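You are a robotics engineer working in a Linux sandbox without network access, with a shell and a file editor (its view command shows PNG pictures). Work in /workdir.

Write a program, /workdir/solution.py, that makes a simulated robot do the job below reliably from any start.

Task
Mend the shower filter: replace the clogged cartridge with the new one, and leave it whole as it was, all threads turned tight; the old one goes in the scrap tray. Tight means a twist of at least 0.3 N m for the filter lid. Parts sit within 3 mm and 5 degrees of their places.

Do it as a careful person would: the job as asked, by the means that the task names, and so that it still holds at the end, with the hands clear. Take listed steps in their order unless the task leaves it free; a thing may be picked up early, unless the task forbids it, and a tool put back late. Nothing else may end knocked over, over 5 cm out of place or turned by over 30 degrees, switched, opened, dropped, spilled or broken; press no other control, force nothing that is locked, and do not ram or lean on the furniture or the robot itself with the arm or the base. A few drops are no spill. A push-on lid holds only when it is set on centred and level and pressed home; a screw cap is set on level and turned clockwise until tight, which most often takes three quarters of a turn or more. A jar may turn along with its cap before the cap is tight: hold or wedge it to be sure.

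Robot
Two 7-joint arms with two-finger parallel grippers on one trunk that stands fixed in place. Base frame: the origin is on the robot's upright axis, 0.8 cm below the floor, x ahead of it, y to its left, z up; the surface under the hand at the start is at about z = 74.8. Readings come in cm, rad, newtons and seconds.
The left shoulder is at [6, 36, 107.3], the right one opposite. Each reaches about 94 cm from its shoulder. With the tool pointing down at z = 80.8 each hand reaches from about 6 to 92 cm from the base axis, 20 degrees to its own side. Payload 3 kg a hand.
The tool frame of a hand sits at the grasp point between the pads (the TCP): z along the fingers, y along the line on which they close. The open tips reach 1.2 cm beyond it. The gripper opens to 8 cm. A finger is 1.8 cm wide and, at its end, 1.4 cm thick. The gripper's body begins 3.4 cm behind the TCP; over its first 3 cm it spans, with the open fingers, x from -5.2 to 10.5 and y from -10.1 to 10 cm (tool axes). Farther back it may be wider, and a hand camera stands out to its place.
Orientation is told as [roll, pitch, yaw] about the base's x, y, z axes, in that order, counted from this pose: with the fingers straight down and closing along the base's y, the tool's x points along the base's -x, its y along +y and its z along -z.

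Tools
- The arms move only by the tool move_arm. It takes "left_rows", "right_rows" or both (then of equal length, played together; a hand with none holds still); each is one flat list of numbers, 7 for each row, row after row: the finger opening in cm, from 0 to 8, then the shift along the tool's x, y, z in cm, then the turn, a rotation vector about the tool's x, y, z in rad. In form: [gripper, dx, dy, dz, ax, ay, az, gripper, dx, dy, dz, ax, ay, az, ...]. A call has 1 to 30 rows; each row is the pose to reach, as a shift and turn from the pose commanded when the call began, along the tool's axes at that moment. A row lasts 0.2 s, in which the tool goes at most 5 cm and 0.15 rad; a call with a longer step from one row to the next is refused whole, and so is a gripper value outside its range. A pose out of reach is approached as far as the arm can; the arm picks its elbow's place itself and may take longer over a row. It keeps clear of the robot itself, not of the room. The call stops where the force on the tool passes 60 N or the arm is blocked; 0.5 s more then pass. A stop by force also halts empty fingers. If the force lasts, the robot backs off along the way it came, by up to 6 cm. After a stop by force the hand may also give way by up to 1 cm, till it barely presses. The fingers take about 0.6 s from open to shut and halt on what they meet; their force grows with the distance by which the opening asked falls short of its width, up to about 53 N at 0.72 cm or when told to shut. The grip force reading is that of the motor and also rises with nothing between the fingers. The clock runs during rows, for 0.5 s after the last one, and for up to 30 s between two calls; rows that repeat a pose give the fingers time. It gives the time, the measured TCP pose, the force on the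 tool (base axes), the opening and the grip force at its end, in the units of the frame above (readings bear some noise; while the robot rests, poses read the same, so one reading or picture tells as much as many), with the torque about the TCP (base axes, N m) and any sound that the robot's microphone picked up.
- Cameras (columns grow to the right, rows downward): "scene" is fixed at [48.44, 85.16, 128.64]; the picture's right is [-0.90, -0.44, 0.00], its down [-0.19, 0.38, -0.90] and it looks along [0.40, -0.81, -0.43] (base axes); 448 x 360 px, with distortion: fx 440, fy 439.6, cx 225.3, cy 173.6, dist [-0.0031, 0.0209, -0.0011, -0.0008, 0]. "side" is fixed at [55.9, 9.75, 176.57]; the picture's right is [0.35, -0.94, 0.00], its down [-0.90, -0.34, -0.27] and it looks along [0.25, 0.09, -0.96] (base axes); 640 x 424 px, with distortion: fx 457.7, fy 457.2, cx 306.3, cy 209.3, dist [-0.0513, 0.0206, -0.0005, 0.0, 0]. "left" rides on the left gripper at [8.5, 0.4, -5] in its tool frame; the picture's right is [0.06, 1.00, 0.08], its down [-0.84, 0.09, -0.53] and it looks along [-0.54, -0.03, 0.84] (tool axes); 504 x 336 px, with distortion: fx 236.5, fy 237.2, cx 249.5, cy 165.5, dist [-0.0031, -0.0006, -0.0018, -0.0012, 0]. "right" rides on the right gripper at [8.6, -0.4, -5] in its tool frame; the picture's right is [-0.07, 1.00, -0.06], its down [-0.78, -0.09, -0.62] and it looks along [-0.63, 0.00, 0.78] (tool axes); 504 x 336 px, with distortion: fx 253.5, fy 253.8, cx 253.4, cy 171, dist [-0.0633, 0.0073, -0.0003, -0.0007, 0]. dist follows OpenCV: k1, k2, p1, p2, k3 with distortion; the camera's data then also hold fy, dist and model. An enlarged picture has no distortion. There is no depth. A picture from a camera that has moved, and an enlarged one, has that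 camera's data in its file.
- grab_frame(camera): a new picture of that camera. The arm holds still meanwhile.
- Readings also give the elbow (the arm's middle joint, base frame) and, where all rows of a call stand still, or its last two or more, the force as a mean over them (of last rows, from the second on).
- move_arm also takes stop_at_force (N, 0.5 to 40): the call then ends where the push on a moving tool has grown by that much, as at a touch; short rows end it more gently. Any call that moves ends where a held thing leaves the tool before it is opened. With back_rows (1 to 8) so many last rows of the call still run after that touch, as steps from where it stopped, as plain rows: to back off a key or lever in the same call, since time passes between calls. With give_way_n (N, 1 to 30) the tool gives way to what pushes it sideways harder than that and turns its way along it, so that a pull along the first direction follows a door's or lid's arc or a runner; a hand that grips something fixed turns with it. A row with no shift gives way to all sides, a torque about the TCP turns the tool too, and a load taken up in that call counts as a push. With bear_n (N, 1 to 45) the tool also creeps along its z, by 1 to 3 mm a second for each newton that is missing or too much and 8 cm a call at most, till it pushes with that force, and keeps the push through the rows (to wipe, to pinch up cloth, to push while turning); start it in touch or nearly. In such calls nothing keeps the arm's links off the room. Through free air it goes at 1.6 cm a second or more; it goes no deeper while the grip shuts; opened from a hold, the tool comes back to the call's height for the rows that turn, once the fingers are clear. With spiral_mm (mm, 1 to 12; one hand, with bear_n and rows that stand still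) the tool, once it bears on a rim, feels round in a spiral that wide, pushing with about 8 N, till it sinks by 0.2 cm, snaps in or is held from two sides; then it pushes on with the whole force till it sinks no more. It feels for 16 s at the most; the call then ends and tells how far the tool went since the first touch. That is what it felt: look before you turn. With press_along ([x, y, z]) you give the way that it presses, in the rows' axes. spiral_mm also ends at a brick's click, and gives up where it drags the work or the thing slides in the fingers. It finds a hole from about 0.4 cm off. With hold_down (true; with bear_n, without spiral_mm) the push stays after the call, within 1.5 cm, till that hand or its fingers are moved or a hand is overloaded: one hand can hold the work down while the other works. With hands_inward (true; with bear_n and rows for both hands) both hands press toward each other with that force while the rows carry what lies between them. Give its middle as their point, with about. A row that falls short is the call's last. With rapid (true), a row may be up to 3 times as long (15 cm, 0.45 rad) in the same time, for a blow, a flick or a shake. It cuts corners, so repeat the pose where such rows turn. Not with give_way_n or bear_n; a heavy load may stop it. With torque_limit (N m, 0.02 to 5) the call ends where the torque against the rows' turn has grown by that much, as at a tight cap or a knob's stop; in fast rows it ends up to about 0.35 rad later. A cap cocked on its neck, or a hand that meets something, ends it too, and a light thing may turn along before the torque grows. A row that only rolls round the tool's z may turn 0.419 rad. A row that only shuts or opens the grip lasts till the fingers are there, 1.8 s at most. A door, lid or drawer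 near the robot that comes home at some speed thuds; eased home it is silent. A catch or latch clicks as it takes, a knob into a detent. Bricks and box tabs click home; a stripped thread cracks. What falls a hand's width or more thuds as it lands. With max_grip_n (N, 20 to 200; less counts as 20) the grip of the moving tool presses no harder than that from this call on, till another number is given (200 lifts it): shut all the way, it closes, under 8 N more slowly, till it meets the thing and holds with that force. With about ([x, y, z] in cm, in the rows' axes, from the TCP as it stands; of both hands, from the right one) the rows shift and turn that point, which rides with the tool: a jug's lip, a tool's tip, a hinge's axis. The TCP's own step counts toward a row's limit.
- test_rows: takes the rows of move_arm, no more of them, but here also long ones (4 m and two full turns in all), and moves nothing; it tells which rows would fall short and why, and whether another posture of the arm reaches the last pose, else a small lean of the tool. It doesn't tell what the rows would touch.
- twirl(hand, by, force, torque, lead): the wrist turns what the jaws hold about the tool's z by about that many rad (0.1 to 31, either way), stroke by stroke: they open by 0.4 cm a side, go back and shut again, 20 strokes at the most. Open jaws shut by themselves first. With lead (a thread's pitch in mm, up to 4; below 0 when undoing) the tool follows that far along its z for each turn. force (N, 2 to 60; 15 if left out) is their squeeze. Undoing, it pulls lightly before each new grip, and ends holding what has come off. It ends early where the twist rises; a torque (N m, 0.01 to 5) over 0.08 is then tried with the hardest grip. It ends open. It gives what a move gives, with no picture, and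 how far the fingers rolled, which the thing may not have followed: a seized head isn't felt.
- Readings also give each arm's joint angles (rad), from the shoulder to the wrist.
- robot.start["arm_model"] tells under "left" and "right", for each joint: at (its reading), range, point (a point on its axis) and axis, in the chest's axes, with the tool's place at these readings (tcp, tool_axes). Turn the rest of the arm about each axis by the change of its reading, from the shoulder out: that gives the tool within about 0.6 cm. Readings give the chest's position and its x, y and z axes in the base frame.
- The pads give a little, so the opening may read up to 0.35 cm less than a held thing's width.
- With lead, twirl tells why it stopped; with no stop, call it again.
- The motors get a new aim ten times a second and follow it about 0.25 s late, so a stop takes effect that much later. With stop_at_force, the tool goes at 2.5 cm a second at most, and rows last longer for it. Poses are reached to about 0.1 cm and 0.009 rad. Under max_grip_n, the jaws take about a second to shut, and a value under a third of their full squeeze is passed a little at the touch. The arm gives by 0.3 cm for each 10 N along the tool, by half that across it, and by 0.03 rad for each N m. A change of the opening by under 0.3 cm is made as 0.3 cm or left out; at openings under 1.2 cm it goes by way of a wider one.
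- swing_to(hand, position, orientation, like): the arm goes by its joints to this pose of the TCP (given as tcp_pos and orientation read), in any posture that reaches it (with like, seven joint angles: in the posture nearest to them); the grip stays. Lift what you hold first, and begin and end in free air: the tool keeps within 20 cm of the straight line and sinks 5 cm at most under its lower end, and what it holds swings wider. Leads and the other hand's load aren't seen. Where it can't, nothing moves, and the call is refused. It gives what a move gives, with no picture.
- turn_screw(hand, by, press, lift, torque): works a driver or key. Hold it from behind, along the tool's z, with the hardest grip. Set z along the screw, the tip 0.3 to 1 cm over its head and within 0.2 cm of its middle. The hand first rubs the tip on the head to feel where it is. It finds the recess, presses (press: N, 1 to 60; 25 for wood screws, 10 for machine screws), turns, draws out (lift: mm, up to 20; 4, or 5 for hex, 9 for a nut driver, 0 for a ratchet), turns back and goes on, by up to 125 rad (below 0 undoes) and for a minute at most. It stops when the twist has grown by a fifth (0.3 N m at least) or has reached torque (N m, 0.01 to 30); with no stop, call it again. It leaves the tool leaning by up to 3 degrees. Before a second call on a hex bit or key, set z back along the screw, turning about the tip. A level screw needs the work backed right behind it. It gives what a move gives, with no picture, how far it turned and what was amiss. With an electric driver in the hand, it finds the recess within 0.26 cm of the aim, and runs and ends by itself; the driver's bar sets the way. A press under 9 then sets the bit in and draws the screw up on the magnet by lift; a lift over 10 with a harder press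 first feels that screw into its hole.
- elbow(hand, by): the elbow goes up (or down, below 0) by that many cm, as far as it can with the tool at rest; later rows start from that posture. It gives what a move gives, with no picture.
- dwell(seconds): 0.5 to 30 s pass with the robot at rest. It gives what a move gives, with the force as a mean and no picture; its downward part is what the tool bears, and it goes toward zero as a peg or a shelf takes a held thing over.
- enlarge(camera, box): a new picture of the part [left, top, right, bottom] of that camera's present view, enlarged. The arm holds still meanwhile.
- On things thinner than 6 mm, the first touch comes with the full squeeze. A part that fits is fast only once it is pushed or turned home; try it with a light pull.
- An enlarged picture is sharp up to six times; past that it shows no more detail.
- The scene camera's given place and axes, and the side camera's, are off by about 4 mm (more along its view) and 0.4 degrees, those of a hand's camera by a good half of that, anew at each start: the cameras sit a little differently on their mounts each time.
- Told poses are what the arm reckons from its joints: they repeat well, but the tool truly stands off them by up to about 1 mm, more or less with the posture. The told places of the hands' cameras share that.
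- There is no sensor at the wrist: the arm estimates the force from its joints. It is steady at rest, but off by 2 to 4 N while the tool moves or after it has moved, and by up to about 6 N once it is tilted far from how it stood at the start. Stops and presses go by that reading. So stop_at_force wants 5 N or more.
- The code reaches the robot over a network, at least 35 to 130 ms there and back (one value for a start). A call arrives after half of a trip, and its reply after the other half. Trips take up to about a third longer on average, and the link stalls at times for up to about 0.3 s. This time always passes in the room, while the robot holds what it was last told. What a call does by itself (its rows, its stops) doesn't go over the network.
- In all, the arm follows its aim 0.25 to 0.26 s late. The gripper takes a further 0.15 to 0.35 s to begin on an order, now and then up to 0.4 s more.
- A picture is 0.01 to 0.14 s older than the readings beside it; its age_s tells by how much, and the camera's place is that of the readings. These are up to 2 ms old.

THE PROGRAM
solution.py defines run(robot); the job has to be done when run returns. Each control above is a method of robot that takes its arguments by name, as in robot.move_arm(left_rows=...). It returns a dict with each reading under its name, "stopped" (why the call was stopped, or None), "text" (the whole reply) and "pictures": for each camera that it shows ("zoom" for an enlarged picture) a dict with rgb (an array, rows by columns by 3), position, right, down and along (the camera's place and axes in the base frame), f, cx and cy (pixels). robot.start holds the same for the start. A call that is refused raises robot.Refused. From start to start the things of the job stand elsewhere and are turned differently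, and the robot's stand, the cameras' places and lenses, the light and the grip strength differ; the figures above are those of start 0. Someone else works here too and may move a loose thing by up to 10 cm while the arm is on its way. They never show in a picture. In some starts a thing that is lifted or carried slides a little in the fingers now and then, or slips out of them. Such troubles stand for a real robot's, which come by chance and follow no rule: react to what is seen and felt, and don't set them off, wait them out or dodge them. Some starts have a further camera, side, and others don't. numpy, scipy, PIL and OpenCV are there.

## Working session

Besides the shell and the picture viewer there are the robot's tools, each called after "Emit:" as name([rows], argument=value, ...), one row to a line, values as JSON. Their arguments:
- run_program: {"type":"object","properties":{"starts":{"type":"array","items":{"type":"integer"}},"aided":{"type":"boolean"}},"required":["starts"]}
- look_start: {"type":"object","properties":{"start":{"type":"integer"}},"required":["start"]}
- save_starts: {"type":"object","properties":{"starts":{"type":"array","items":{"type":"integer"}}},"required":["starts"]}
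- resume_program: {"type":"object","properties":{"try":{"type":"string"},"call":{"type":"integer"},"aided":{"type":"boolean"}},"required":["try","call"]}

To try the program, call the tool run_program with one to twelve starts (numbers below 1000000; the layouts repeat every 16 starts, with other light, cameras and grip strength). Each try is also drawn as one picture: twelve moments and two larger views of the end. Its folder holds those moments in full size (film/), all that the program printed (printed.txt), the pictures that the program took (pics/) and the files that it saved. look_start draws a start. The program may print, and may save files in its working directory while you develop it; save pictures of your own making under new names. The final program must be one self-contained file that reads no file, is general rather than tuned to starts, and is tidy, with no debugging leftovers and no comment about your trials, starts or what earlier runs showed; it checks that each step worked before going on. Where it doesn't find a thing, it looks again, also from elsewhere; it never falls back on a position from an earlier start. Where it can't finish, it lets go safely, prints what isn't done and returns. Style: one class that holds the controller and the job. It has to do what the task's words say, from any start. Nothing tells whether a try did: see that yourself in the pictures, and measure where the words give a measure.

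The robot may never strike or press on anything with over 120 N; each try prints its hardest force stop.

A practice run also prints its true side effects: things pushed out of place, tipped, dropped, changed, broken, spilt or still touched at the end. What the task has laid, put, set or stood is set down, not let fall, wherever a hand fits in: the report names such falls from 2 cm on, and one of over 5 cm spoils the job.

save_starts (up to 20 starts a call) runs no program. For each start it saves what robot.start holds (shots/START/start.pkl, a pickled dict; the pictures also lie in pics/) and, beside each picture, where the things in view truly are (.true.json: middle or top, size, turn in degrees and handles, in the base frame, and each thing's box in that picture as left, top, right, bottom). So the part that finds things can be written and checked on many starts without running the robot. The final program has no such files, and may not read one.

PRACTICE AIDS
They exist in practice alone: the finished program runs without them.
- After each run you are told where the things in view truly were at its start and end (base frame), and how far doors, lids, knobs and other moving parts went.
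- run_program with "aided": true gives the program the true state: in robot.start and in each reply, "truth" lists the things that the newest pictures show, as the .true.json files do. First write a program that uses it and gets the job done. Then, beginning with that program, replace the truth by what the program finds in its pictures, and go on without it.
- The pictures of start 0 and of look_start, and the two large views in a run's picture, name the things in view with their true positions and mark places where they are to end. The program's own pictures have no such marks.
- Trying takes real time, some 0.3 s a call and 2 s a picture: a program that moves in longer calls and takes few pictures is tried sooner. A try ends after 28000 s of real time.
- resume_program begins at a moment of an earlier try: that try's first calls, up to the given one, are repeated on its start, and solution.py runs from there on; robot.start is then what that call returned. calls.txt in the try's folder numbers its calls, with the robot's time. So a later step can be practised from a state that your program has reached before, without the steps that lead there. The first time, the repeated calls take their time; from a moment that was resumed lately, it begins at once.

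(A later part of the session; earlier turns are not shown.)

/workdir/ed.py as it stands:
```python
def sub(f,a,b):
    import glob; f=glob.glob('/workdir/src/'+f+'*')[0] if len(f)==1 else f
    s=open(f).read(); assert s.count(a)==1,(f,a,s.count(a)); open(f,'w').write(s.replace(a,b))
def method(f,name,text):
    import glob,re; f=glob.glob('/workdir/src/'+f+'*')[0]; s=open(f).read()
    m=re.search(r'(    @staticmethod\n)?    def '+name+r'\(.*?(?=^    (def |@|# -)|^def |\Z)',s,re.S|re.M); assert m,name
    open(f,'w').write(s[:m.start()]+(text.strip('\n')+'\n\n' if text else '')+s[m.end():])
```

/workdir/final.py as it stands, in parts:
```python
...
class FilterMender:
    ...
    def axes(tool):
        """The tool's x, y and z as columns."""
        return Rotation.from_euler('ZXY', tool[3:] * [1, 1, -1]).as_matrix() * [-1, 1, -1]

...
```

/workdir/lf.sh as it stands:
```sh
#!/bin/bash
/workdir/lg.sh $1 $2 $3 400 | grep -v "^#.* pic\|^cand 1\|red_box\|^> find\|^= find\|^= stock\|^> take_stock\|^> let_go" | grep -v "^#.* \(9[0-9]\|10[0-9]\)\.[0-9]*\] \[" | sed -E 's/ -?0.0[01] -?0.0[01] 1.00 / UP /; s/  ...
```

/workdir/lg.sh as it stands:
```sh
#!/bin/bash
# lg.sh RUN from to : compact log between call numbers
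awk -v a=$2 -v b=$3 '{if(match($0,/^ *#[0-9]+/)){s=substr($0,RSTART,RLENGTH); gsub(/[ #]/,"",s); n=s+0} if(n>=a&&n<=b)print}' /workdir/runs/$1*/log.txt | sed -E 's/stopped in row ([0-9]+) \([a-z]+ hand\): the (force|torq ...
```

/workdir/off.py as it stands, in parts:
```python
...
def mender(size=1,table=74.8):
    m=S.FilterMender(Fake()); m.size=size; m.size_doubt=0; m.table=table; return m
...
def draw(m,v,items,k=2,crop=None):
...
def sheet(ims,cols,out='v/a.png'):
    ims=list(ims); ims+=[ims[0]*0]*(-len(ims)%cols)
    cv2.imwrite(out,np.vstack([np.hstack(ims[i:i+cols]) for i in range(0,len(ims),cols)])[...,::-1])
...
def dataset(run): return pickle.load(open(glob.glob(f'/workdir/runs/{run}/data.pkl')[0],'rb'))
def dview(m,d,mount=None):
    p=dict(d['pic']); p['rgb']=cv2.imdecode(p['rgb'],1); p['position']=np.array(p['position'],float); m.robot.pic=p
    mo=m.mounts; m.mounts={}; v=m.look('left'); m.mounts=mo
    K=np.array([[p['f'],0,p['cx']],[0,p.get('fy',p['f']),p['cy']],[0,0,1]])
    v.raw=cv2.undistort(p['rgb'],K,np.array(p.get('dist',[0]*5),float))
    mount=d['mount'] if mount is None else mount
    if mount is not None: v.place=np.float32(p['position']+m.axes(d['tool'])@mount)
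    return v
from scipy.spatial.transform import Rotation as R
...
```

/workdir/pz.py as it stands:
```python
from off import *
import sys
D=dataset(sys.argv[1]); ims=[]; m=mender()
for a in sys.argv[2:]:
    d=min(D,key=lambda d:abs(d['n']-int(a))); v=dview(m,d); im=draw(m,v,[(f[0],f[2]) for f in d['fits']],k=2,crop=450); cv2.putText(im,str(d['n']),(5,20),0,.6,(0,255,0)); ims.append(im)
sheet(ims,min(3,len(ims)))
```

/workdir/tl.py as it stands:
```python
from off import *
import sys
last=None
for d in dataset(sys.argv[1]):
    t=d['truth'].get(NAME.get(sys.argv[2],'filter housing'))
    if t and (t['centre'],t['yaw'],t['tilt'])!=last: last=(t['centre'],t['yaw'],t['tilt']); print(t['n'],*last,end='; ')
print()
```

View /workdir/v/a.png

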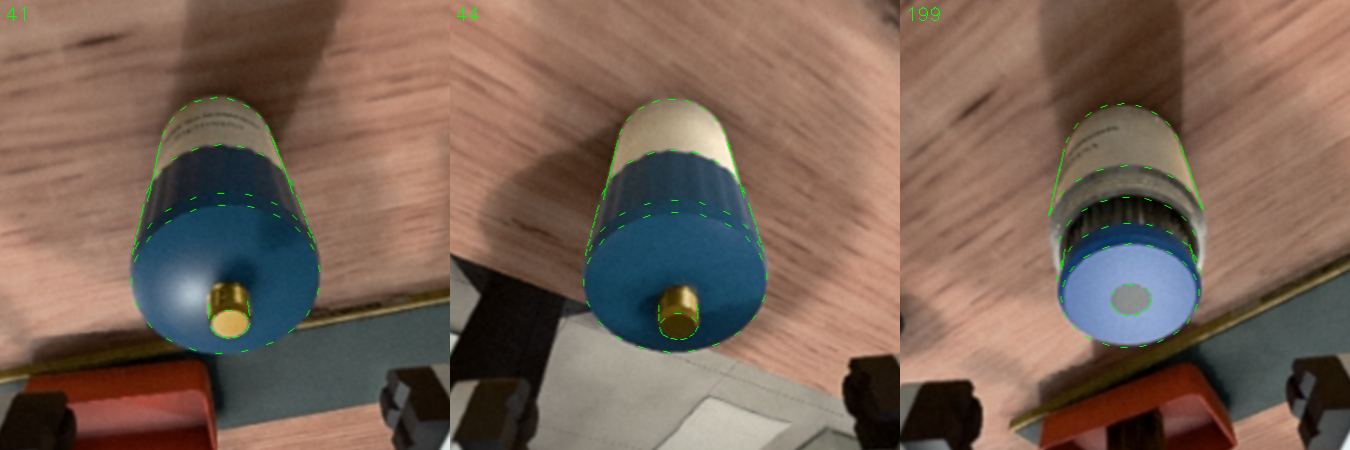

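```bash
cd /workdir && python3 - <<'EOF'
from ed import *
sub('off.py',"""    if mount is not None: v.place=np.float32(p['position']+m.axes(d['tool'])@mount)
""","""    if mount is not None and mount.ndim==2: v.matrix=np.float32(v.matrix@R.from_rotvec(m.axes(d['tool'])@mount[1]).as_matrix().T); mount=mount[0]
    if mount is not None: v.place=np.float32(p['position']+m.axes(d['tool'])@mount)
""")
EOF
python3 pz.py 023_start4 125 129 133 196 198 209; for s in 7 12 13; do python3 tl.py 023_start$s h | cut -c1-420; done; ./lf.sh 023_start7 161 165; ./lf.sh 023_start12 165 169; ./lf.sh 023_start13 33 37
```

```text
5 [77.9, 3.7, 78.6] -88.0 0; 31 [77.9, 3.7, 79.3] -88.0 0; 33 [63.5, 0.0, 79.4] -88.0 0; 38 [63.6, -0.1, 77.4] -88.0 0; 112 [63.7, 0.0, 77.4] -65.0 1; 114 [63.8, 0.1, 77.4] -65.0 0; 137 [63.7, 0.1, 77.4] -65.0 0; 249 [63.6, 0.2, 77.4] -65.0 0; 291 [64.0, 2.6, 78.1] -60.0 32; 296 [63.6, 0.2, 77.4] -65.0 0; 355 [63.7, 0.2, 77.4] -71.0 0; 420 [63.7, 0.3, 77.4] -73.0 0; 432 [63.7, 0.3, 79.3] -73.0 1; 434 [77.9, 3.7, 79.5
5 [79.7, 14.2, 80.1] -74.0 0; 30 [79.7, 14.3, 80.8] -74.0 1; 32 [64.9, -0.2, 81.0] -74.0 1; 37 [64.9, -0.1, 78.9] -74.0 0; 81 [64.8, -0.1, 78.9] -73.0 0; 116 [64.6, 0.0, 78.9] 0.0 0; 118 [64.6, -0.1, 78.9] 0.0 0; 218 [64.4, 0.1, 78.9] 0.0 0; 233 [64.7, -0.1, 78.9] 0.0 0; 260 [64.7, 0.0, 78.9] -22.0 0; 304 [64.5, 0.0, 78.9] -24.0 0; 316 [64.5, 0.1, 80.7] -23.0 0; 318 [79.8, 14.3, 80.7] -23.0 0; 323 [79.7, 14.2, 80.1] 
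5 [79.2, 7.5, 79.9] -95.0 0; 30 [79.2, 7.5, 80.3] -95.0 0; 32 [65.3, 0.4, 79.9] -94.0 9; 37 [63.4, 0.3, 78.7] -85.0 0; 92 [63.5, 0.3, 78.7] -85.0 0; 140 [63.5, 0.5, 78.7] 2.0 0; 151 [63.6, 0.5, 78.7] 3.0 0; 173 [63.5, 0.5, 79.4] 3.0 0; 175 [60.5, -7.6, 78.7] 5.0 0; 217 [60.5, -7.7, 79.2] 5.0 0; 219 [66.3, 0.1, 79.6] 5.0 1; 223 [66.0, 0.3, 78.7] 5.0 0; 269 [66.0, 0.5, 78.7] 165.0 0; 271 [65.9, 0.6, 82.2] 165.0 0; 281 
#161 l n2 [76.59 28.53 83.21] [-0.002 0.002 -0.105] F [0.3 -0.5 -1.7] tw 0.14 o 4.23 
= fit new ([76.80 28.57 75.46 UP 0.96 0.00],0.45) T [76.7 28.6] foot 75.4 tilt 0 yaw 9.0
= fit new ([76.78 28.57 75.44 UP 0.96 0.00],0.46) T [76.7 28.6] foot 75.4 tilt 0 yaw 9.0
#163 l n24 [67.19 8.08 83.47] [0.005 0.007 -0.103] F [1.3 0.6 -2.1] tw 0.03 o 4.23 
= fit new ([63.48 -0.01 82.52 UP 0.96 0.00],0.45) T [63.5 0.0] foot 82.5 tilt 1 yaw 9.0
= fit new ([63.45 0.00 82.50 UP 0.96 0.00],0.47) T [63.5 0.0] foot 82.5 tilt 1 yaw 9.0
= rest flank ([66.13 0.65 74.52 -0.23 -0.07 0.97 0.96 0.00],0.41) T [63.7 0.1] foot 73.5 tilt 0 yaw -65.0
PRINT Setback: the housing is not where it was.
#165 l n2 [77.1 31.08 84.63] [0.003 -0.002 -0.068] F [0.7 -0.4 -2.1] tw 0.09 o 4.33 
= fit new ([77.08 31.10 76.76 UP 0.99 0.00],0.48) T [77.1 31.0] foot 76.8 tilt 0 yaw 142.0
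= fit new ([77.04 31.11 76.75 UP 0.99 0.00],0.49) T [77.1 31.0] foot 76.8 tilt 0 yaw 142.0
#167 l n24 [68.54 10.09 84.7] [-0.001 -0.009 -0.068] F [-0.3 0.0 -1.3] tw 0.06 o 4.33 
= fit new ([64.37 -0.18 83.95 UP 0.99 0.00],0.44) T [64.4 -0.2] foot 83.9 tilt 1 yaw 142.0
= fit new ([64.32 -0.18 83.94 0.02 0.00 1.00 0.99 0.00],0.46) T [64.4 -0.2] foot 83.9 tilt 1 yaw 142.0
= rest flank ([64.47 0.04 74.75 0.14 0.01 0.99 0.99 0.00],0.40) T [64.6 -0.1] foot 74.8 tilt 0 yaw 0.0
PRINT Setback: the housing is not where it was.
#33 l n5 [64.96 -0.07 88.08] [-0.002 0.145 -0.371] F [0.5 1.1 -2.4] tw -0.03 o 6.27 
#34 l n15 [65.03 -0.13 85.54] [0.004 0.15 -0.372] F [0.3 1.4 -2.1] tw -0.08 o 6.27 STOP11 force
#35 l n9 [65.05 -0.13 85.54] [0.003 0.151 -0.37] F [0.5 1.4 -1.8] tw -0.09 o 6.27 STOP3 force
> release filter [64.75 0.00 74.29 UP 1.04 0.04]
#36 l n3 [65.05 -0.13 85.55] [0.003 0.15 -0.372] F [0.3 1.2 0.8] tw -0.06 o 7.97 
= rest filter ([63.56 0.24 74.54 UP 1.04 0.00],0.16) T [63.4 0.3] foot 74.5 tilt 0 yaw -85.0 |  foot 81.6 yaw -85.0
PRINT Setback: the filter is not where it was.Traceback (most recent call last):
  File "/workdir/pz.py", line 5, in <module>
    d=min(D,key=lambda d:abs(d['n']-int(a))); v=dview(m,d); im=draw(m,v,[(f[0],f[2]) for f in d['fits']],k=2,crop=450); cv2.putText(im,str(d['n']),(5,20),0,.6,(0,255,0)); ims.append(im)
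                                                               ~~~~^^^^^^^^^^^^^^^^^^^^^^^^^^^^^^^^^^^^^^^^^^^^^^^^^^^
  File "/workdir/off.py", line 27, in draw
    cx,cy=(min(X)+max(X))/2*k,(min(Y)+max(Y))/2*k
           ~~~^^^
ValueError: min() iterable argument is empty
```

View /workdir/v/a.png

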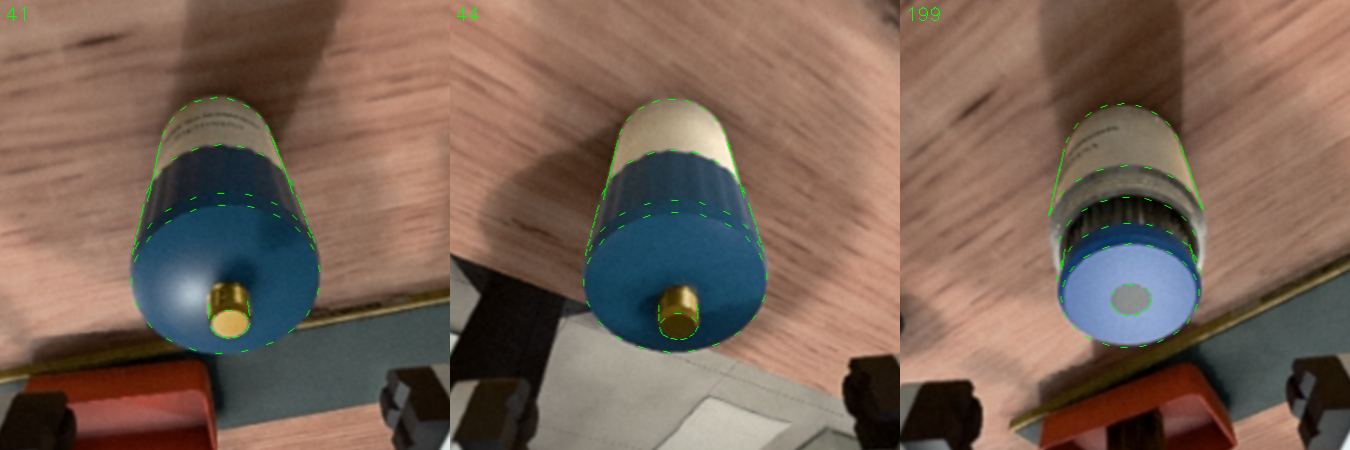

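```bash
cd /workdir && rm v/a.png; cat > pv.py <<'EOF'
from off import *
import sys
ims=[]; m=mender()
for a in sys.argv[1:]:
    if '_' in a: D=dataset(a); continue
    d=min(D,key=lambda d:abs(d['n']-int(a))); v=dview(m,d); im=draw(m,v,[(f[0],f[2]) for f in d['fits']],k=1); cv2.putText(im,str(d['n']),(65,20),0,.6,(0,255,0)); ims.append(im[:,60:440])
sheet(ims,min(4,len(ims)))
EOF
python3 pv.py 023_start4 125 133 199 201 209 023_start7 165 291 023_start12 169
```

```text
(no output)
```

View /workdir/v/a.png

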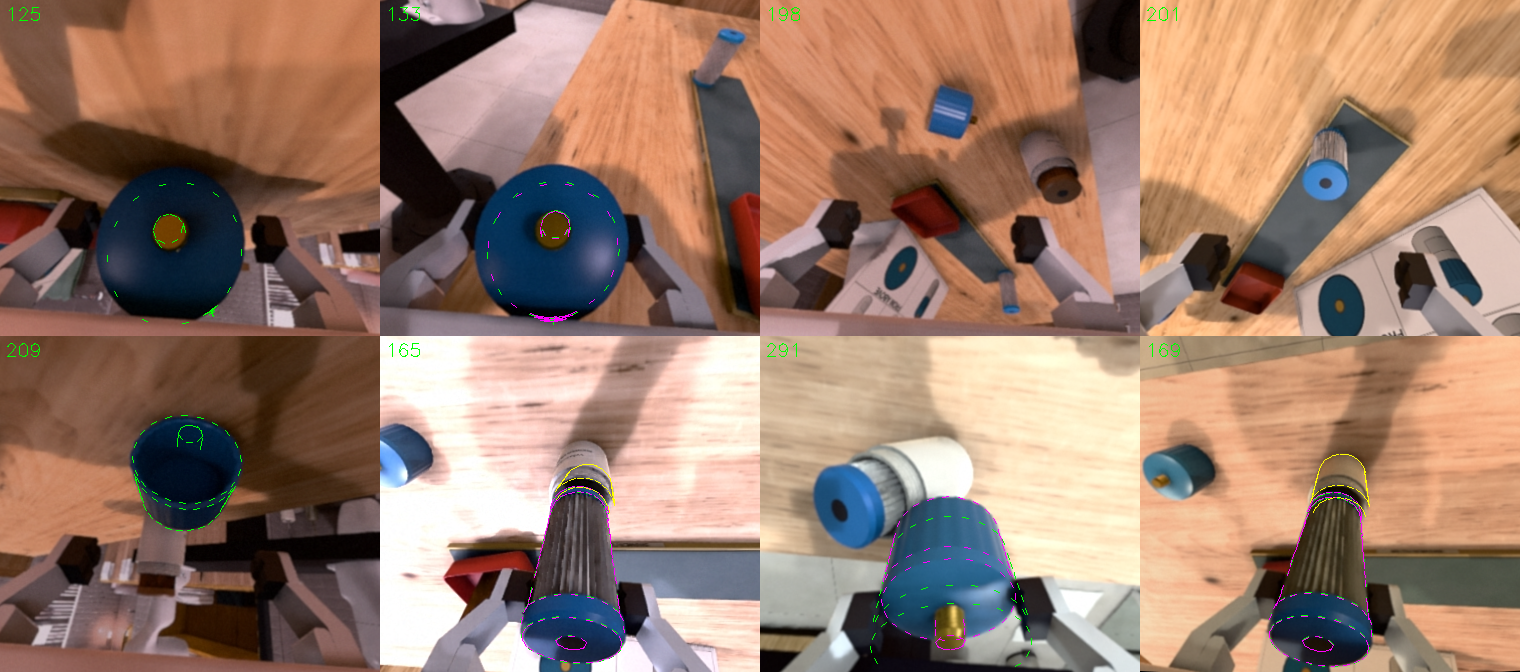

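```bash
cd /workdir && wc -l src/* && cat src/a_head.py src/b_vision.py
```

```text
  102 src/a_head.py
  151 src/b_vision.py
  147 src/c_finding.py
  139 src/d_motion.py
  231 src/e_handling.py
  181 src/f_twohands.py
  139 src/g_job.py
 1090 total
"""Mends a shower filter: lid off, old cartridge into the tray, new one in, lid on tight.

Lengths are in cm, angles in rad. A thing's pose is [foot (3), axis (3), size, lift], where lift
tells how far a lid or cartridge on the housing stands above its seat. A tool's pose is
[TCP (3), yaw, bank, lean]; with a lean above zero the fingers point along the yaw.
"""
from itertools import product
from types import SimpleNamespace

import cv2
import numpy as np
from scipy.linalg import null_space
from scipy.spatial.transform import Rotation

UP = np.array([0.0, 0.0, 1.0])
QUARTER = np.pi / 2

# The robot.
SIDE = {'right': -1, 'left': 1}
SHOULDER = np.array([6.0, 36.0, 107.3])
WRIST, REACH = 21.5, 77.0  # from the TCP back to the wrist, and from there to the shoulder
ROLL = 2.4  # how far the wrist rolls either way from the middle of its range
OPEN, TIP, PAD_GIVE = 8.0, 1.2, 0.03
HAND_OUTLINE = np.array([
    *product([-0.9, 0.9], [-4.7, 4.7], [TIP]),  # fingertips
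    *product([0], [-6, 6], [-1.5]),  # knuckles
    *product([-2.4, 0, 2.4], np.linspace(-10, 10, 9), [-3.4, -8]),  # palm
    *product([-5.2], [-3, 0, 3], [-4.6, -8]),  # back of the hand
    *product([6.6, 10.6], [-2.2, 2.2], [-3.4, -6.6]),  # camera
    *product([-4.5, 4.5], [-4, 0, 4], [-12, -16, -20, -24])])  # wrist
MOUNT_DOUBT = np.array([[0.25], [0.005]])  # how far a camera may be shifted and turned on its hand
REST = (62, 31, 0)  # x, y and yaw of the left hand; the right one mirrors it
VANTAGES = [(59, 17, 0), (58, 42, 0.3), (70, 16, -0.4), (48, 24, 0.5)]

# The room. Heights count from the table, whose own height is felt.
TABLE = 74.8
BOARD, TRAY_FLOOR, TRAY_RIM, TRAY_RADIUS = 1.2, 1.6, 4.4, 8.0
TRAVEL_HEIGHT, SURVEY_HEIGHT = 22.0, 31.0
SEARCH_X, SEARCH_Y = (45, 97), (-66, 72)

# The filter at size 1. The housing goes by four names, after what it carries.
STATES = ['filter', 'clogged', 'housing', 'loaded', 'filter']
CARRIES = {'filter': 'lid', 'clogged': 'old', 'loaded': 'new'}
SEAT = {'lid': 6.9, 'old': 0.85, 'new': 0.85}
LIFTS = {'filter': [0.8], 'clogged': range(1, 8), 'loaded': range(1, 8)}  # where the part may stick
RIM, BODY_WIDTH, LEAD = 8.1, 5.75, 0.048
BLUE, BROWN, PALE, PLAIN = range(4)

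# A shape has walls (radius, from, to, tint, view), rings (radius, height, view of the near half,
# and of the far one if it ever shows) and faces (radius, height, tint, view).
BELOW, ANY, ABOVE = -1, 0, 1  # from where a feature is in view
LID = ([(3.03, 0, 4.0, BLUE, ANY), (0.59, 4.7, 5.8, PLAIN, ABOVE)],
       [(3.02, 0, ANY, BELOW), (2.7, 0, BELOW, BELOW), (2.97, 3.63, ABOVE), (2.92, 4.25, ANY, ABOVE),
        (0.54, 5.83, ABOVE, ABOVE)],
       [(2.2, 4.4, BLUE, ABOVE), (1.0, 0, BLUE, BELOW)])
BODY = ([(2.92, 0.2, 6.9, PALE, ANY)], [(2.91, 0.2, ANY, BELOW)], [(1.5, 0, PALE, BELOW)])
NECK = ([], [(2.91, 6.9, ANY), (2.42, RIM, ABOVE)], [])
MOUTH = ([], [(2.91, 6.9, ANY), (2.42, RIM, ABOVE, ABOVE)], [(1.4, RIM, PLAIN, ABOVE)])
OLD_HEAD, NEW_HEAD = (([(2.25, 8.8, 9.4, cap, ANY), (2.16, 7.3, 8.8, pleats, ANY)],
                       [(2.25, 8.8, ANY), (2.08, 9.6, ANY, ABOVE), (0.61, 9.6, ABOVE, ABOVE)],
                       [(1.4, 9.6, cap, ABOVE)]) for cap, pleats in ((PLAIN, BROWN), (BLUE, PALE)))
OLD_FOOT, NEW_FOOT = (([(2.25, 0.2, 0.8, cap, ANY), (2.16, 0.8, 7.3, pleats, ANY)],
                       [(2.14, 0.8, ANY), (2.24, 0.18, ANY, BELOW), (0.61, 0, BELOW, BELOW)],
                       [(1.4, 0, cap, BELOW)]) for cap, pleats in ((PLAIN, BROWN), (BLUE, PALE)))
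KINDS = {name: SimpleNamespace(fixed=fixed, lifted=lifted, radius=radius, height=height, grip=grip, wall=wall)
         for name, fixed, lifted, radius, height, grip, wall in [
             ('lid', [LID], [], 3.03, 5.8, 3.1, 4.2),
             ('old', [OLD_FOOT, OLD_HEAD], [], 2.25, 9.6, 8.0, 9.4),
             ('new', [NEW_FOOT, NEW_HEAD], [], 2.25, 9.6, 8.0, 9.4),
             ('filter', [BODY], [LID], 3.03, 12.8, 10.1, 11.1),
             ('clogged', [BODY, NECK], [OLD_HEAD], 2.9, 10.45, 7.4, RIM),
             ('loaded', [BODY, NECK], [NEW_HEAD], 2.9, 10.45, 7.4, RIM),
             ('housing', [BODY, MOUTH], [], 2.9, RIM, 6.6, 6.9),
             ('flank', [BODY, NECK], [], 2.9, RIM, 6.6, 6.9)]}  # what shows of it under a load

# Matching scores, forces (N) and twists (N m).
FAINT, LIKELY, SURE = 0.14, 0.19, 0.27
TOUCH, PUSH, PRESS = 7, 24, 40
LOOSE, SNUG, TIGHT = 0.3, 0.5, 0.8
SWING = 0.45  # half a stroke of the twisting hand while the other one holds the housing
ATTEMPTS = 10


class FilterMender:
    """The controller and the job. A step that goes wrong raises RuntimeError and is tried again."""

    def __init__(self, robot):
        self.robot = robot
        self.reading = robot.start
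        self.jaws = dict.fromkeys(SIDE, OPEN)
        self.mounts = {}  # the shift and turn of each hand's camera from what is told
        self.random = np.random.default_rng(0)
        self.samples = {kind: self.sample(kind) for kind in KINDS}
        self.table = TABLE
        self.size, self.size_doubt = 0.96, 0.04
        self.stage = 0  # index into STATES of what the housing was when this step began
        self.body = 'filter'  # what it is now
        self.things = {}  # poses of what is neither held nor in the tray
        self.load = None
        self.tray = self.home = self.bench = None
        self.held_strokes = 2

    # ---------------------------------------------------------------- matching shapes to pictures

    @staticmethod
    def sample(kind):
        """Outline points and tinted points as (radius, height, angle, view, sort, lifted).

        Angles of -1 and 1 are the limbs as the camera sees them, and 0 faces the camera.
        """
        edges, tints = [], []
        for shape in KINDS[kind].fixed + KINDS[kind].lifted:
            walls, rings, faces = shape
            lifted = shape in KINDS[kind].lifted
            base = SEAT[CARRIES[kind]] if lifted else 0
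            for radius, low, high, tint, view in walls:
                heights = np.linspace(low, high, int(np.ceil((high - low) * 1.5)) + 2)[1:-1] + base
                edges += product([radius], heights, [-1, 1], [view], [1], [lifted])
                heights = np.linspace(low, high, 5)[1:-1] + base
                tints += product([radius], heights, [-0.55, 0, 0.55], [view], [tint], [lifted])
            for radius, height, *views in rings:
                for half, view in enumerate(views):
                    angles = np.linspace(-1, 1, (19 if radius > 1 else 7) + 6 * half)[1::2] + 2 * half
                    edges += product([radius], [height + base], (angles + 2) % 4 - 2, [view], [0], [lifted])
            for radius, height, tint, view in faces:
                tints += product([radius], [height + base], np.arange(-2, 2, 0.5), [view], [tint], [lifted])
        return np.array(edges, np.float32), np.array(tints, np.float32)

    def look(self, hand):
        """Takes a picture and works out its maps of edge directions and of tints."""
        picture = self.robot.grab_frame(camera=hand)['pictures'][hand]
        lens = np.array([[picture['f'], 0, picture['cx']],
                         [0, picture.get('fy', picture['f']), picture['cy']], [0, 0, 1]])
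        distortion = np.array(picture.get('dist', [0] * 5), float)
        rgb = cv2.undistort(np.asarray(picture['rgb']), lens, distortion).astype(np.float32)
        edges = []
        level = cv2.GaussianBlur(rgb.mean(2), (0, 0), 8)[..., None] + 25
        for blur, crest in ((2.2, 1), (0.9, 5)):
            smooth = cv2.GaussianBlur(rgb, (0, 0), blur)
            across, down = (cv2.Sobel(smooth, -1, *way) * blur / 8 / level for way in ((1, 0), (0, 1)))
            power = (across ** 2 + down ** 2).sum(2) + 1e-9
            doubled = np.dstack([(across ** 2 - down ** 2).sum(2), 2 * (across * down).sum(2)])
            power = cv2.dilate(power, np.ones((crest, crest)))
            edges.append(doubled / (power + 0.03 * np.sqrt(power))[..., None])
        shift, turn = self.mounts.get(hand, np.zeros((2, 3))) @ self.axes(self.pose(hand)).T
        place = picture['position'] + shift
        matrix = lens @ Rotation.from_rotvec(turn).apply([picture['right'], picture['down'], picture['along']])
        return SimpleNamespace(rgb=smooth, edges=edges, tints=self.tints(smooth),
                               place=place.astype(np.float32), matrix=matrix.astype(np.float32))

    @staticmethod
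    def tints(rgb):
        """How well each pixel goes with each tint."""
        def ramp(value, none, full):
            return np.clip((value - none) / (full - none), 0, 1)

        red, green, blue = cv2.split(rgb)
        cool, ruddy = (blue - red) / (blue + red + 10), (red - green) / (red + green + 10)
        light = rgb.mean(2) / np.median(rgb.mean(2))
        plain = ramp(cool, 0.22, 0.08) * ramp(ruddy, 0.45, 0.35)
        brown = plain * ramp(light, 0.6, 0.45) * ramp(cool, -0.1, -0.25)
        pale = plain * ramp(light, 0.12, 0.25) * ramp(cool, -0.42, -0.26) * ramp(ruddy, 0.3, 0.2)
        return np.dstack([ramp(cool, 0.02, 0.18), brown, pale, plain])

    @staticmethod
    def project(view, points, poses):
        """Pixels, outline directions and visibility of a shape's points, one row for each pose."""
        radius, height, angle, side, sort, lifted = points.T
        axis = poses[:, 3:6] / np.linalg.norm(poses[:, 3:6], axis=1, keepdims=True)
        sight = view.place - poses[:, :3]
        above = (sight * axis).sum(1, keepdims=True)
        front = sight - above * axis
        distance = np.linalg.norm(front, axis=1, keepdims=True) + 1e-6
        front /= distance
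        radius = radius * poses[:, 6:7]
        height = (height + lifted * np.maximum(poses[:, 7:8], -0.3)) * poses[:, 6:7]
        limb = np.arccos(np.minimum(radius / distance, 1))
        turn = np.clip(angle, -1, 1) * limb + (angle - np.clip(angle, -1, 1)) * (np.pi - limb)
        cos, sin = np.cos(turn), np.sin(turn)
        foot, axis, front, flank = ((v @ view.matrix.T).T[:, :, None]
                                    for v in (-sight, axis, front, np.cross(axis, front)))
        ray = foot + height * axis + radius * (cos * front + sin * flank)
        x, y = ray[:2] / np.maximum(ray[2], 0.5)
        tangent = np.where(sort > 0, axis, cos * flank - sin * front)
        rows, columns = view.rgb.shape[:2]
        seen = (side * (above - height) >= 0) & (x > 0) & (y > 0) & (x < columns - 1) & (y < rows - 1)
        return x, y, tangent[0] - x * tangent[2], tangent[1] - y * tangent[2], seen

    def score(self, views, kind, poses, fine):
        """How well each pose agrees with the pictures' edges and tints."""
        poses = np.atleast_2d(poses).astype(np.float32)
        outline, tinted = self.samples[kind]
        wanted, total = tinted[:, 4].astype(int), 0
        for view in views:
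            x, y, dx, dy, seen = self.project(view, outline, poses)
            edge = cv2.remap(view.edges[fine], x, y, cv2.INTER_LINEAR)
            along = (edge[..., 0] * (dy * dy - dx * dx) - 2 * edge[..., 1] * dx * dy) / (dx * dx + dy * dy + 1e-9)
            least = (outline[:, 3] == ANY).sum() * (0.8 if fine else 1.2)
            edges = (along * seen).sum(1) / np.maximum(seen.sum(1), least)
            x, y, _, _, seen = self.project(view, tinted, poses)
            wrong = (1 - cv2.remap(view.tints, x, y, cv2.INTER_LINEAR)[:, np.arange(len(wanted)), wanted]) * seen
            shares = [wrong[:, wanted == tint].sum(1) / np.maximum(seen[:, wanted == tint].sum(1), 8)
                      for tint in set(wanted)]
            total += edges * (0.3 + 0.7 * np.prod(1 - np.square(shares), axis=0))
        return total / len(views)

    def search(self, views, kind, pose, freedoms, effort=1):
        """The shares of the freedoms (a set for each view) that make the pose agree best."""
        count = len(freedoms[0])
        mean, spread = np.zeros(count), np.eye(count)
        for turn in range(18 * effort):
            tries = np.clip(self.random.multivariate_normal(mean, spread, 150 * effort if turn > 1 else 1000), -3, 3)
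            merit = sum(self.score([view], kind, pose + tries @ ways, turn >= 5) for view, ways in zip(views, freedoms))
            best = tries[np.argsort(0.002 * (tries ** 2).sum(1) - merit)[:20 * effort]]
            spread = 0.2 * spread + 0.8 * (best - mean).T @ (best - mean) / len(best)
            mean = best.mean(0)
        return mean, float(np.median(merit)) / len(views)

    def fit(self, views, kind, pose, shifts, turns=(), lift=0.3):
        """The best pose near the given one, and its score; shifts, turns and lift tell how near."""
        freedoms = [np.r_[shift, np.zeros(5)] for shift in shifts]
        for turn in turns:
            sway = np.cross(turn, pose[3:6])
            freedoms.append(np.r_[-sway * KINDS[kind].grip * self.size, sway, 0, 0])
        freedoms += [np.eye(8)[6] * self.size_doubt, np.eye(8)[7] * lift * (kind in CARRIES)]
        freedoms = np.array([way for way in freedoms if way.any()])
        pose = np.r_[pose[:6], self.size, pose[7]]
        shares, score = self.search(views, kind, pose, [freedoms] * len(views))
        pose = pose + shares @ freedoms
        return np.r_[pose[:3], pose[3:6] / np.linalg.norm(pose[3:6]), pose[6], max(pose[7], 0)], score

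    def fit_resting(self, views, kind, pose, doubt):
        """Fits a thing at rest: plumb on the table, board or tray, unless the picture says otherwise."""
        shifts = np.diag([doubt, doubt, 0.4])
        free, score = self.fit(views, kind, pose, shifts, 0.08 * null_space([pose[3:6]]).T)
        standing = self.upright(free) and free[2] < self.table + TRAY_FLOOR + 0.8
        fits = [(score - (0.22 if standing else 0.08), free, score)]
        if self.upright(pose) or standing:
            start = pose if self.upright(pose) else free
            for level in self.table + np.array([0, BOARD, TRAY_FLOOR]):
                if abs(level - start[2]) < 1.5:
                    plumb, score = self.fit(views, kind, np.r_[start[:2], level, UP, start[6:]], shifts[:2])
                    fits.append((score - 0.07 * np.sqrt(abs(level - start[2])), plumb, score))
        return max(fits, key=lambda fit: fit[0])[1:]

    @staticmethod
    def upright(pose):
        return pose[5] > np.cos(0.12)

    def along(self, pose, height):
        """The point of a thing's axis at that height over its foot."""
        return pose[:3] + pose[3:6] * height * self.size
```

```bash
cd /workdir && cat src/c_finding.py src/d_motion.py
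```

```text
    # ---------------------------------------------------------------- finding things

    def guesses(self, kind, spots):
        """Batches of poses in which a thing may have come to rest with its middle over these spots."""
        shape = KINDS[kind]
        postures = [(UP, shape.height / 2 + level) for level in (-BOARD / 3, 2 * BOARD / 3)]
        for heading in np.arange(0, np.pi if kind in ('old', 'new') else 2 * np.pi, np.pi / 12):
            flat = np.array([np.cos(heading), np.sin(heading), 0])
            postures.append((flat, shape.radius))
            if kind == 'lid':
                postures.append((0.54 * flat - 0.84 * UP, 2.5))  # on its stub and shoulder
        for axis, height in postures:
            foot = (self.table + BOARD / 3) * UP + (height * UP - axis * shape.height / 2) * self.size
            yield np.pad(spots, ((0, 0), (0, 6))) + np.r_[foot, axis, self.size, 0]
        if kind in SEAT and self.body != 'filter':
            perch = self.along(self.things[self.body], KINDS[self.body].height - 1)
            poses = np.r_[perch, UP, self.size, 0] + self.random.normal(size=(3000, 8)) * [1, 1, 1, 0.25, 0.25, 0, 0, 0]
            poses[:, 3:6] /= np.linalg.norm(poses[:, 3:6], axis=1, keepdims=True)
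            yield poses

    def candidates(self, views, kind, spots):
        """The likeliest poses of a thing, apart from where other things are, as (score, kind, pose)."""
        batches = list(self.guesses(kind, np.array(list(spots), float)))
        batches += [batches[0] + lift * np.eye(8)[7] for lift in LIFTS.get(kind, ())]
        poses = np.vstack(batches)
        scores = np.concatenate([self.score(views, kind, batch, False) for batch in batches])
        scores[poses[:, 5] < 1] *= 0.8
        middles = poses[:, :3] + poses[:, 3:6] * KINDS[kind].height / 2 * self.size
        low = middles[:, 2] < self.table + RIM
        for other, pose in self.things.items():
            for height in np.linspace(2, KINDS[other].height - 2, 4):
                scores[low & (np.hypot(*(middles - self.along(pose, height)).T[:2]) < 3.5)] = -1
        for _ in range(6):
            best = np.argmax(scores)
            pose, score = self.fit_resting(views, kind, poses[best], 0.6)
            yield score * (1 if self.upright(pose) else 0.9) * (0.8 if kind == 'housing' else 1), kind, pose
            alike = poses[:, 3:6] @ poses[best, 3:6] > 0.7
            scores[alike & (np.linalg.norm(middles - middles[best], axis=1) < 2.5)] = -1

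    def find(self, kinds, surveys):
        """Finds one thing that is of one of these kinds, and makes sure of it from two sides."""
        seen, visited = [], []
        for view, kind in product(surveys, kinds):
            seen += self.candidates([view], kind, product(range(*SEARCH_X), view.place[1] + np.arange(-32, 33)))
        for score, kind, pose in sorted(seen, key=lambda found: -found[0]):
            place = self.along(pose, KINDS[kind].height / 2)[:2]
            if score < FAINT or len(visited) == 3 or any(np.linalg.norm(place - other) < 3 for other in visited):
                continue
            visited.append(place)
            views = [self.overlook(place, side) for side in (-1, 1)]
            spots = place + np.array(list(product(np.arange(-4, 4.1, 0.5), repeat=2)))
            score, kind, pose = max((found for kind in kinds for found in self.candidates(views, kind, spots)),
                                    key=lambda found: found[0])
            if score > SURE:
                self.things[kind] = pose
                return kind
        return None

    def find_tray(self, views):
        """Finds the red tray, and makes sure of it from close by."""
        for view in views:
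            rough = self.red_box(view)
            close = None if rough is None else self.red_box(self.overlook(rough))
            if close is not None:
                self.tray = close
                return 'tray'
        return None

    def red_box(self, view):
        """The middle of a red patch of the tray's size that lies wholly in the picture."""
        cell = 0.25
        x, y = np.meshgrid(np.arange(*SEARCH_X, cell), np.arange(*SEARCH_Y, cell))
        level = np.full_like(x, self.table + (BOARD + TRAY_RIM) / 2)
        ray = ((np.dstack([x, y, level]) - view.place) @ view.matrix.T).astype(np.float32)
        plan = cv2.remap(view.rgb, ray[..., :2] / np.maximum(ray[..., 2:], 0.5), None, cv2.INTER_LINEAR)
        redness = (plan[..., 0] - plan[..., 1]) / (plan[..., 0] + plan[..., 1] + 10)
        seen = cv2.erode(plan.any(2).astype(np.uint8), np.ones((5, 5))) > 0
        for excess in (0.15, 0.2, 0.11, 0.26):
            red = (redness > np.median(redness[seen]) + excess).astype(np.uint8)
            red = cv2.morphologyEx(red, cv2.MORPH_OPEN, np.ones((5, 5)))
            for patch in cv2.findContours(red, cv2.RETR_EXTERNAL, cv2.CHAIN_APPROX_NONE)[0]:
                middle, sides, _ = cv2.minAreaRect(patch)
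                short, long = np.sort(sides) * cell
                whole = seen[patch[:, 0, 1], patch[:, 0, 0]].all()
                if whole and 7 < short < 15 and 11 < long < 19 and cv2.contourArea(patch) > 0.6 * np.prod(sides):
                    return np.array(middle) * cell + (SEARCH_X[0], SEARCH_Y[0])
        return None

    def take_stock(self):
        """Finds the housing, the loose parts and the tray, looking from elsewhere if need be."""
        surveys = []

        def seek(name, finder):
            for index, vantage in enumerate(VANTAGES):
                if index == len(surveys):
                    if index:
                        self.let_go()
                    for hand in SIDE:
                        self.rest(hand, vantage)
                    surveys.append([self.look(hand) for hand in SIDE])
                found = finder(surveys[index])
                if found:
                    return found
            raise RuntimeError(f'the {name} is not to be seen')

        self.things = {}
        states = STATES[self.stage:self.stage + 2] if self.mounts else ['filter']
        self.body = seek('housing', lambda views: self.find(states, views))
        if self.body != 'filter':
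            seek('lid', lambda views: self.find(['lid'], views))
        if self.stage <= 2 and self.body != 'loaded':
            seek('new cartridge', lambda views: self.find(['new'], views))
        if self.stage == 1 and self.body == 'housing':
            seek('old cartridge', lambda views: self.find(['old'], views))
        if self.stage <= 1:
            seek('tray', self.find_tray)

    def confirm(self, hand, kind, doubt=0.5):
        """Looks whether a thing is still about where it was, and notes its pose."""
        pose, score = self.fit_resting([self.look(hand)], kind, self.things[kind], doubt)
        if score < SURE:
            raise RuntimeError(f'the {kind} is not where it was')
        self.things[kind] = pose
        return pose

    def calibrate(self):
        """Works out how each camera truly sits, and the filter's size, from three views by each hand."""
        self.mounts, pose = {}, self.things['filter']
        views, freedoms = [], []
        for (index, hand), (turn, lean) in product(enumerate(SIDE), [(-1.2, 0), (1.2, 0), (0.8, 0.7)]):
            yaw = self.mid_yaw(hand, pose) + SIDE[hand] * turn
            place = self.along(pose, 12) - 6 * np.r_[np.cos(yaw), np.sin(yaw), 0] if lean else self.along(pose, 16.3)
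            self.travel(hand, np.r_[place, yaw, 0, lean])
            views.append(self.look(hand))
            axes, ways = self.axes(self.pose(hand)).T, np.zeros((2, 2, 3, 8))
            ways[index, 0, :, :3] = -axes
            ways[index, 1, :, :6] = np.c_[np.cross(pose[:3] - views[-1].place, axes), np.cross(UP, axes)]
            freedoms.append(np.r_[(ways * MOUNT_DOUBT[..., None]).reshape(-1, 8),
                                  np.diag([0.4, 0.4, 0.05, 0, 0, 0, 0.008, 0.2])[[0, 1, 2, 6, 7]]])
        shares, score = self.search(views, 'filter', pose, freedoms, effort=3)
        if score < SURE or min(self.score([view], 'filter', pose + shares @ ways, True)
                               for view, ways in zip(views, freedoms)) < LIKELY:
            raise RuntimeError('the views of the filter do not agree')
        self.mounts = dict(zip(SIDE, shares[:12].reshape(2, 2, 3) * MOUNT_DOUBT))
        self.things['filter'] = pose + shares[12:] @ freedoms[0][12:]
        self.size = self.things['filter'][6]

    # ---------------------------------------------------------------- moving the arms

    @staticmethod
    def axes(tool):
        """The tool's x, y and z as columns."""
        return Rotation.from_euler('ZXY', tool[3:] * [1, 1, -1]).as_matrix() * [-1, 1, -1]

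    @staticmethod
    def from_shoulder(hand, place):
        return place - (SHOULDER * [1, SIDE[hand], 1])[:len(place)]

    def bearing(self, hand, place):
        ahead, aside = self.from_shoulder(hand, place[:2])
        return np.arctan2(aside, ahead)

    def mid_yaw(self, hand, place):
        """The yaw in the middle of the wrist's range."""
        return self.bearing(hand, place) - 0.8 * SIDE[hand]

    def unwrap(self, hand, place, yaw):
        middle = self.mid_yaw(hand, place)
        return middle + (yaw - middle + np.pi) % (2 * np.pi) - np.pi

    def yaws(self, hand, place, wish):
        """Yaws within the wrist's range, the nearest to the wish first."""
        middle = self.mid_yaw(hand, place)
        options = np.clip(wish + 0.3 * np.arange(-16, 17), middle - ROLL, middle + ROLL)
        return sorted(set(options), key=lambda yaw: abs(yaw - wish))

    def reaches(self, hand, tool):
        wrist = tool[:3] - WRIST * self.axes(tool)[:, 2]
        return np.linalg.norm(self.from_shoulder(hand, wrist)) < REACH

    def pose(self, hand):
        place = np.array(self.reading[hand + '_tcp_pos'], float)
        yaw, bank, pitch = Rotation.from_euler('xyz', self.reading[hand + '_orientation']).as_euler('ZXY')
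        return np.r_[place, self.unwrap(hand, place, yaw), bank, -pitch]

    @staticmethod
    def raised(tool, by):
        return tool + by * np.eye(6)[2]

    def send(self, hand, rows, **options):
        """Plays rows of shifts and turns with the jaws as they are; tells why the arm stopped."""
        rows = [float(value) for row in rows for value in (self.jaws[hand], *row)]
        self.reading = self.robot.move_arm(**{hand + '_rows': rows}, **options)
        if self.load and self.jaws[hand] == 0 and self.reading[hand + '_opening'] < self.load.width - 1.5:
            raise RuntimeError(f'the {self.load.kind} has slipped out')
        return self.reading['stopped']

    def follow(self, hand, stops, pace=4.0, turn=0.1, **options):
        """Goes through these tool poses, at most pace and turn a row; tells why it stopped short."""
        stops = list(stops)
        for _ in range(12):
            here = last = self.pose(hand)
            inverse, rows = self.axes(here).T, []
            while stops and len(rows) < 24:
                gap = stops[0] - last
                count = np.ceil(max(np.linalg.norm(gap[:3]) / pace, np.abs(gap[3:]).sum() / turn))
                last = stops.pop(0) if count <= 1 else last + gap / count
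                rotation = Rotation.from_matrix(inverse @ self.axes(last))
                rows.append(np.r_[inverse @ (last - here)[:3], rotation.as_rotvec()])
            stopped = self.send(hand, rows, **options)
            if stopped or not stops:
                return stopped
        return 'the arm does not follow'

    def move(self, hand, *stops, pace=4.0):
        """Goes through tool poses in free air."""
        stopped = self.follow(hand, stops, pace)
        miss = self.pose(hand) - stops[-1]
        if stopped or np.linalg.norm(miss[:3]) > 1.0:
            raise RuntimeError(f'the {hand} hand fell short: {stopped or "out of reach"}')

    def nudge(self, hand, rise=0.0, yaw=0.0):
        """A small step from the pose last asked for, so that any push on the work stays."""
        return self.follow(hand, [self.pose(hand) + [0, 0, rise, yaw, 0, 0]], 0.4, 0.02)

    def roll(self, hand, yaw, lead=0.0, turn=0.4):
        """Rolls an upright tool to that yaw, rising by lead for each radian anticlockwise."""
        by = yaw - self.pose(hand)[3]
        shares = np.linspace(0, 1, int(abs(by) / turn) + 2)[1:]
        if self.send(hand, np.outer(shares, [0, 0, -by * lead, 0, 0, -by])):
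            raise RuntimeError(f'the {hand} hand could not turn: {self.reading["stopped"]}')

    def feel(self, hand, goal, pace=0.3, force=TOUCH):
        """Goes gently toward a pose; tells whether it met something. One stop alone may be noise."""
        last = None
        for _ in range(8):
            if not self.follow(hand, [goal], pace, stop_at_force=force):
                return False
            here = self.pose(hand)[:3]
            if last is not None and np.linalg.norm(here - last) < 0.2:
                break
            last, pace = here, 0.2
        return True

    def travel(self, hand, goal):
        """Takes an empty hand to a pose over the top of everything, the other one making room."""
        other = 'left' if hand == 'right' else 'right'
        if self.jaws[other] == OPEN:
            self.rest(other)
        self.hop(hand, goal)

    def within_reach(self, hand, tool):
        """The same pose, drawn toward the shoulder if the arm would be stretched there."""
        back = np.r_[self.from_shoulder(hand, tool[:2]) / 200, 0, 0, 0, 0]
        return next(tool - k * back for k in range(200) if self.reaches(hand, tool - k * back))

    def hop(self, hand, goal):
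        here = self.pose(hand)
        if np.linalg.norm((goal - here) * [1, 1, 1, 10, 10, 10]) > 0.6:
            high = [self.raised(end, max(self.table + TRAVEL_HEIGHT - end[2], 0)) for end in (here, goal)]
            self.move(hand, *(self.within_reach(hand, tool) for tool in np.linspace(*high, 6)), goal)

    def rest(self, hand, vantage=REST):
        x, y, yaw = vantage
        self.hop(hand, np.array([x, y * SIDE[hand], self.table + SURVEY_HEIGHT, yaw * SIDE[hand], 0, 0]))

    def overlook(self, place, side=0):
        """A close view of a place from the nearer hand, from behind it or from one side of that."""
        hand = 'left' if place[1] > 0 else 'right'
        yaw = self.bearing(hand, place) + 0.9 * side
        spot = place[:2] - 3 * np.array([np.cos(yaw), np.sin(yaw)])
        self.travel(hand, self.within_reach(hand, np.r_[spot, self.table + TRAVEL_HEIGHT, yaw, 0, 0]))
        return self.look(hand)

    def set_jaws(self, hand, opening):
        self.jaws[hand] = opening
        self.send(hand, np.zeros((3, 6)))
        return self.reading[hand + '_opening']

    def grip(self, hand, width):
        """Shuts the jaws on something that is about so wide at size 1."""
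        opening = self.set_jaws(hand, 0)
        if abs(opening - width * self.size) > 0.85:
            raise RuntimeError(f'the {hand} hand has no proper grip')
        return opening
```

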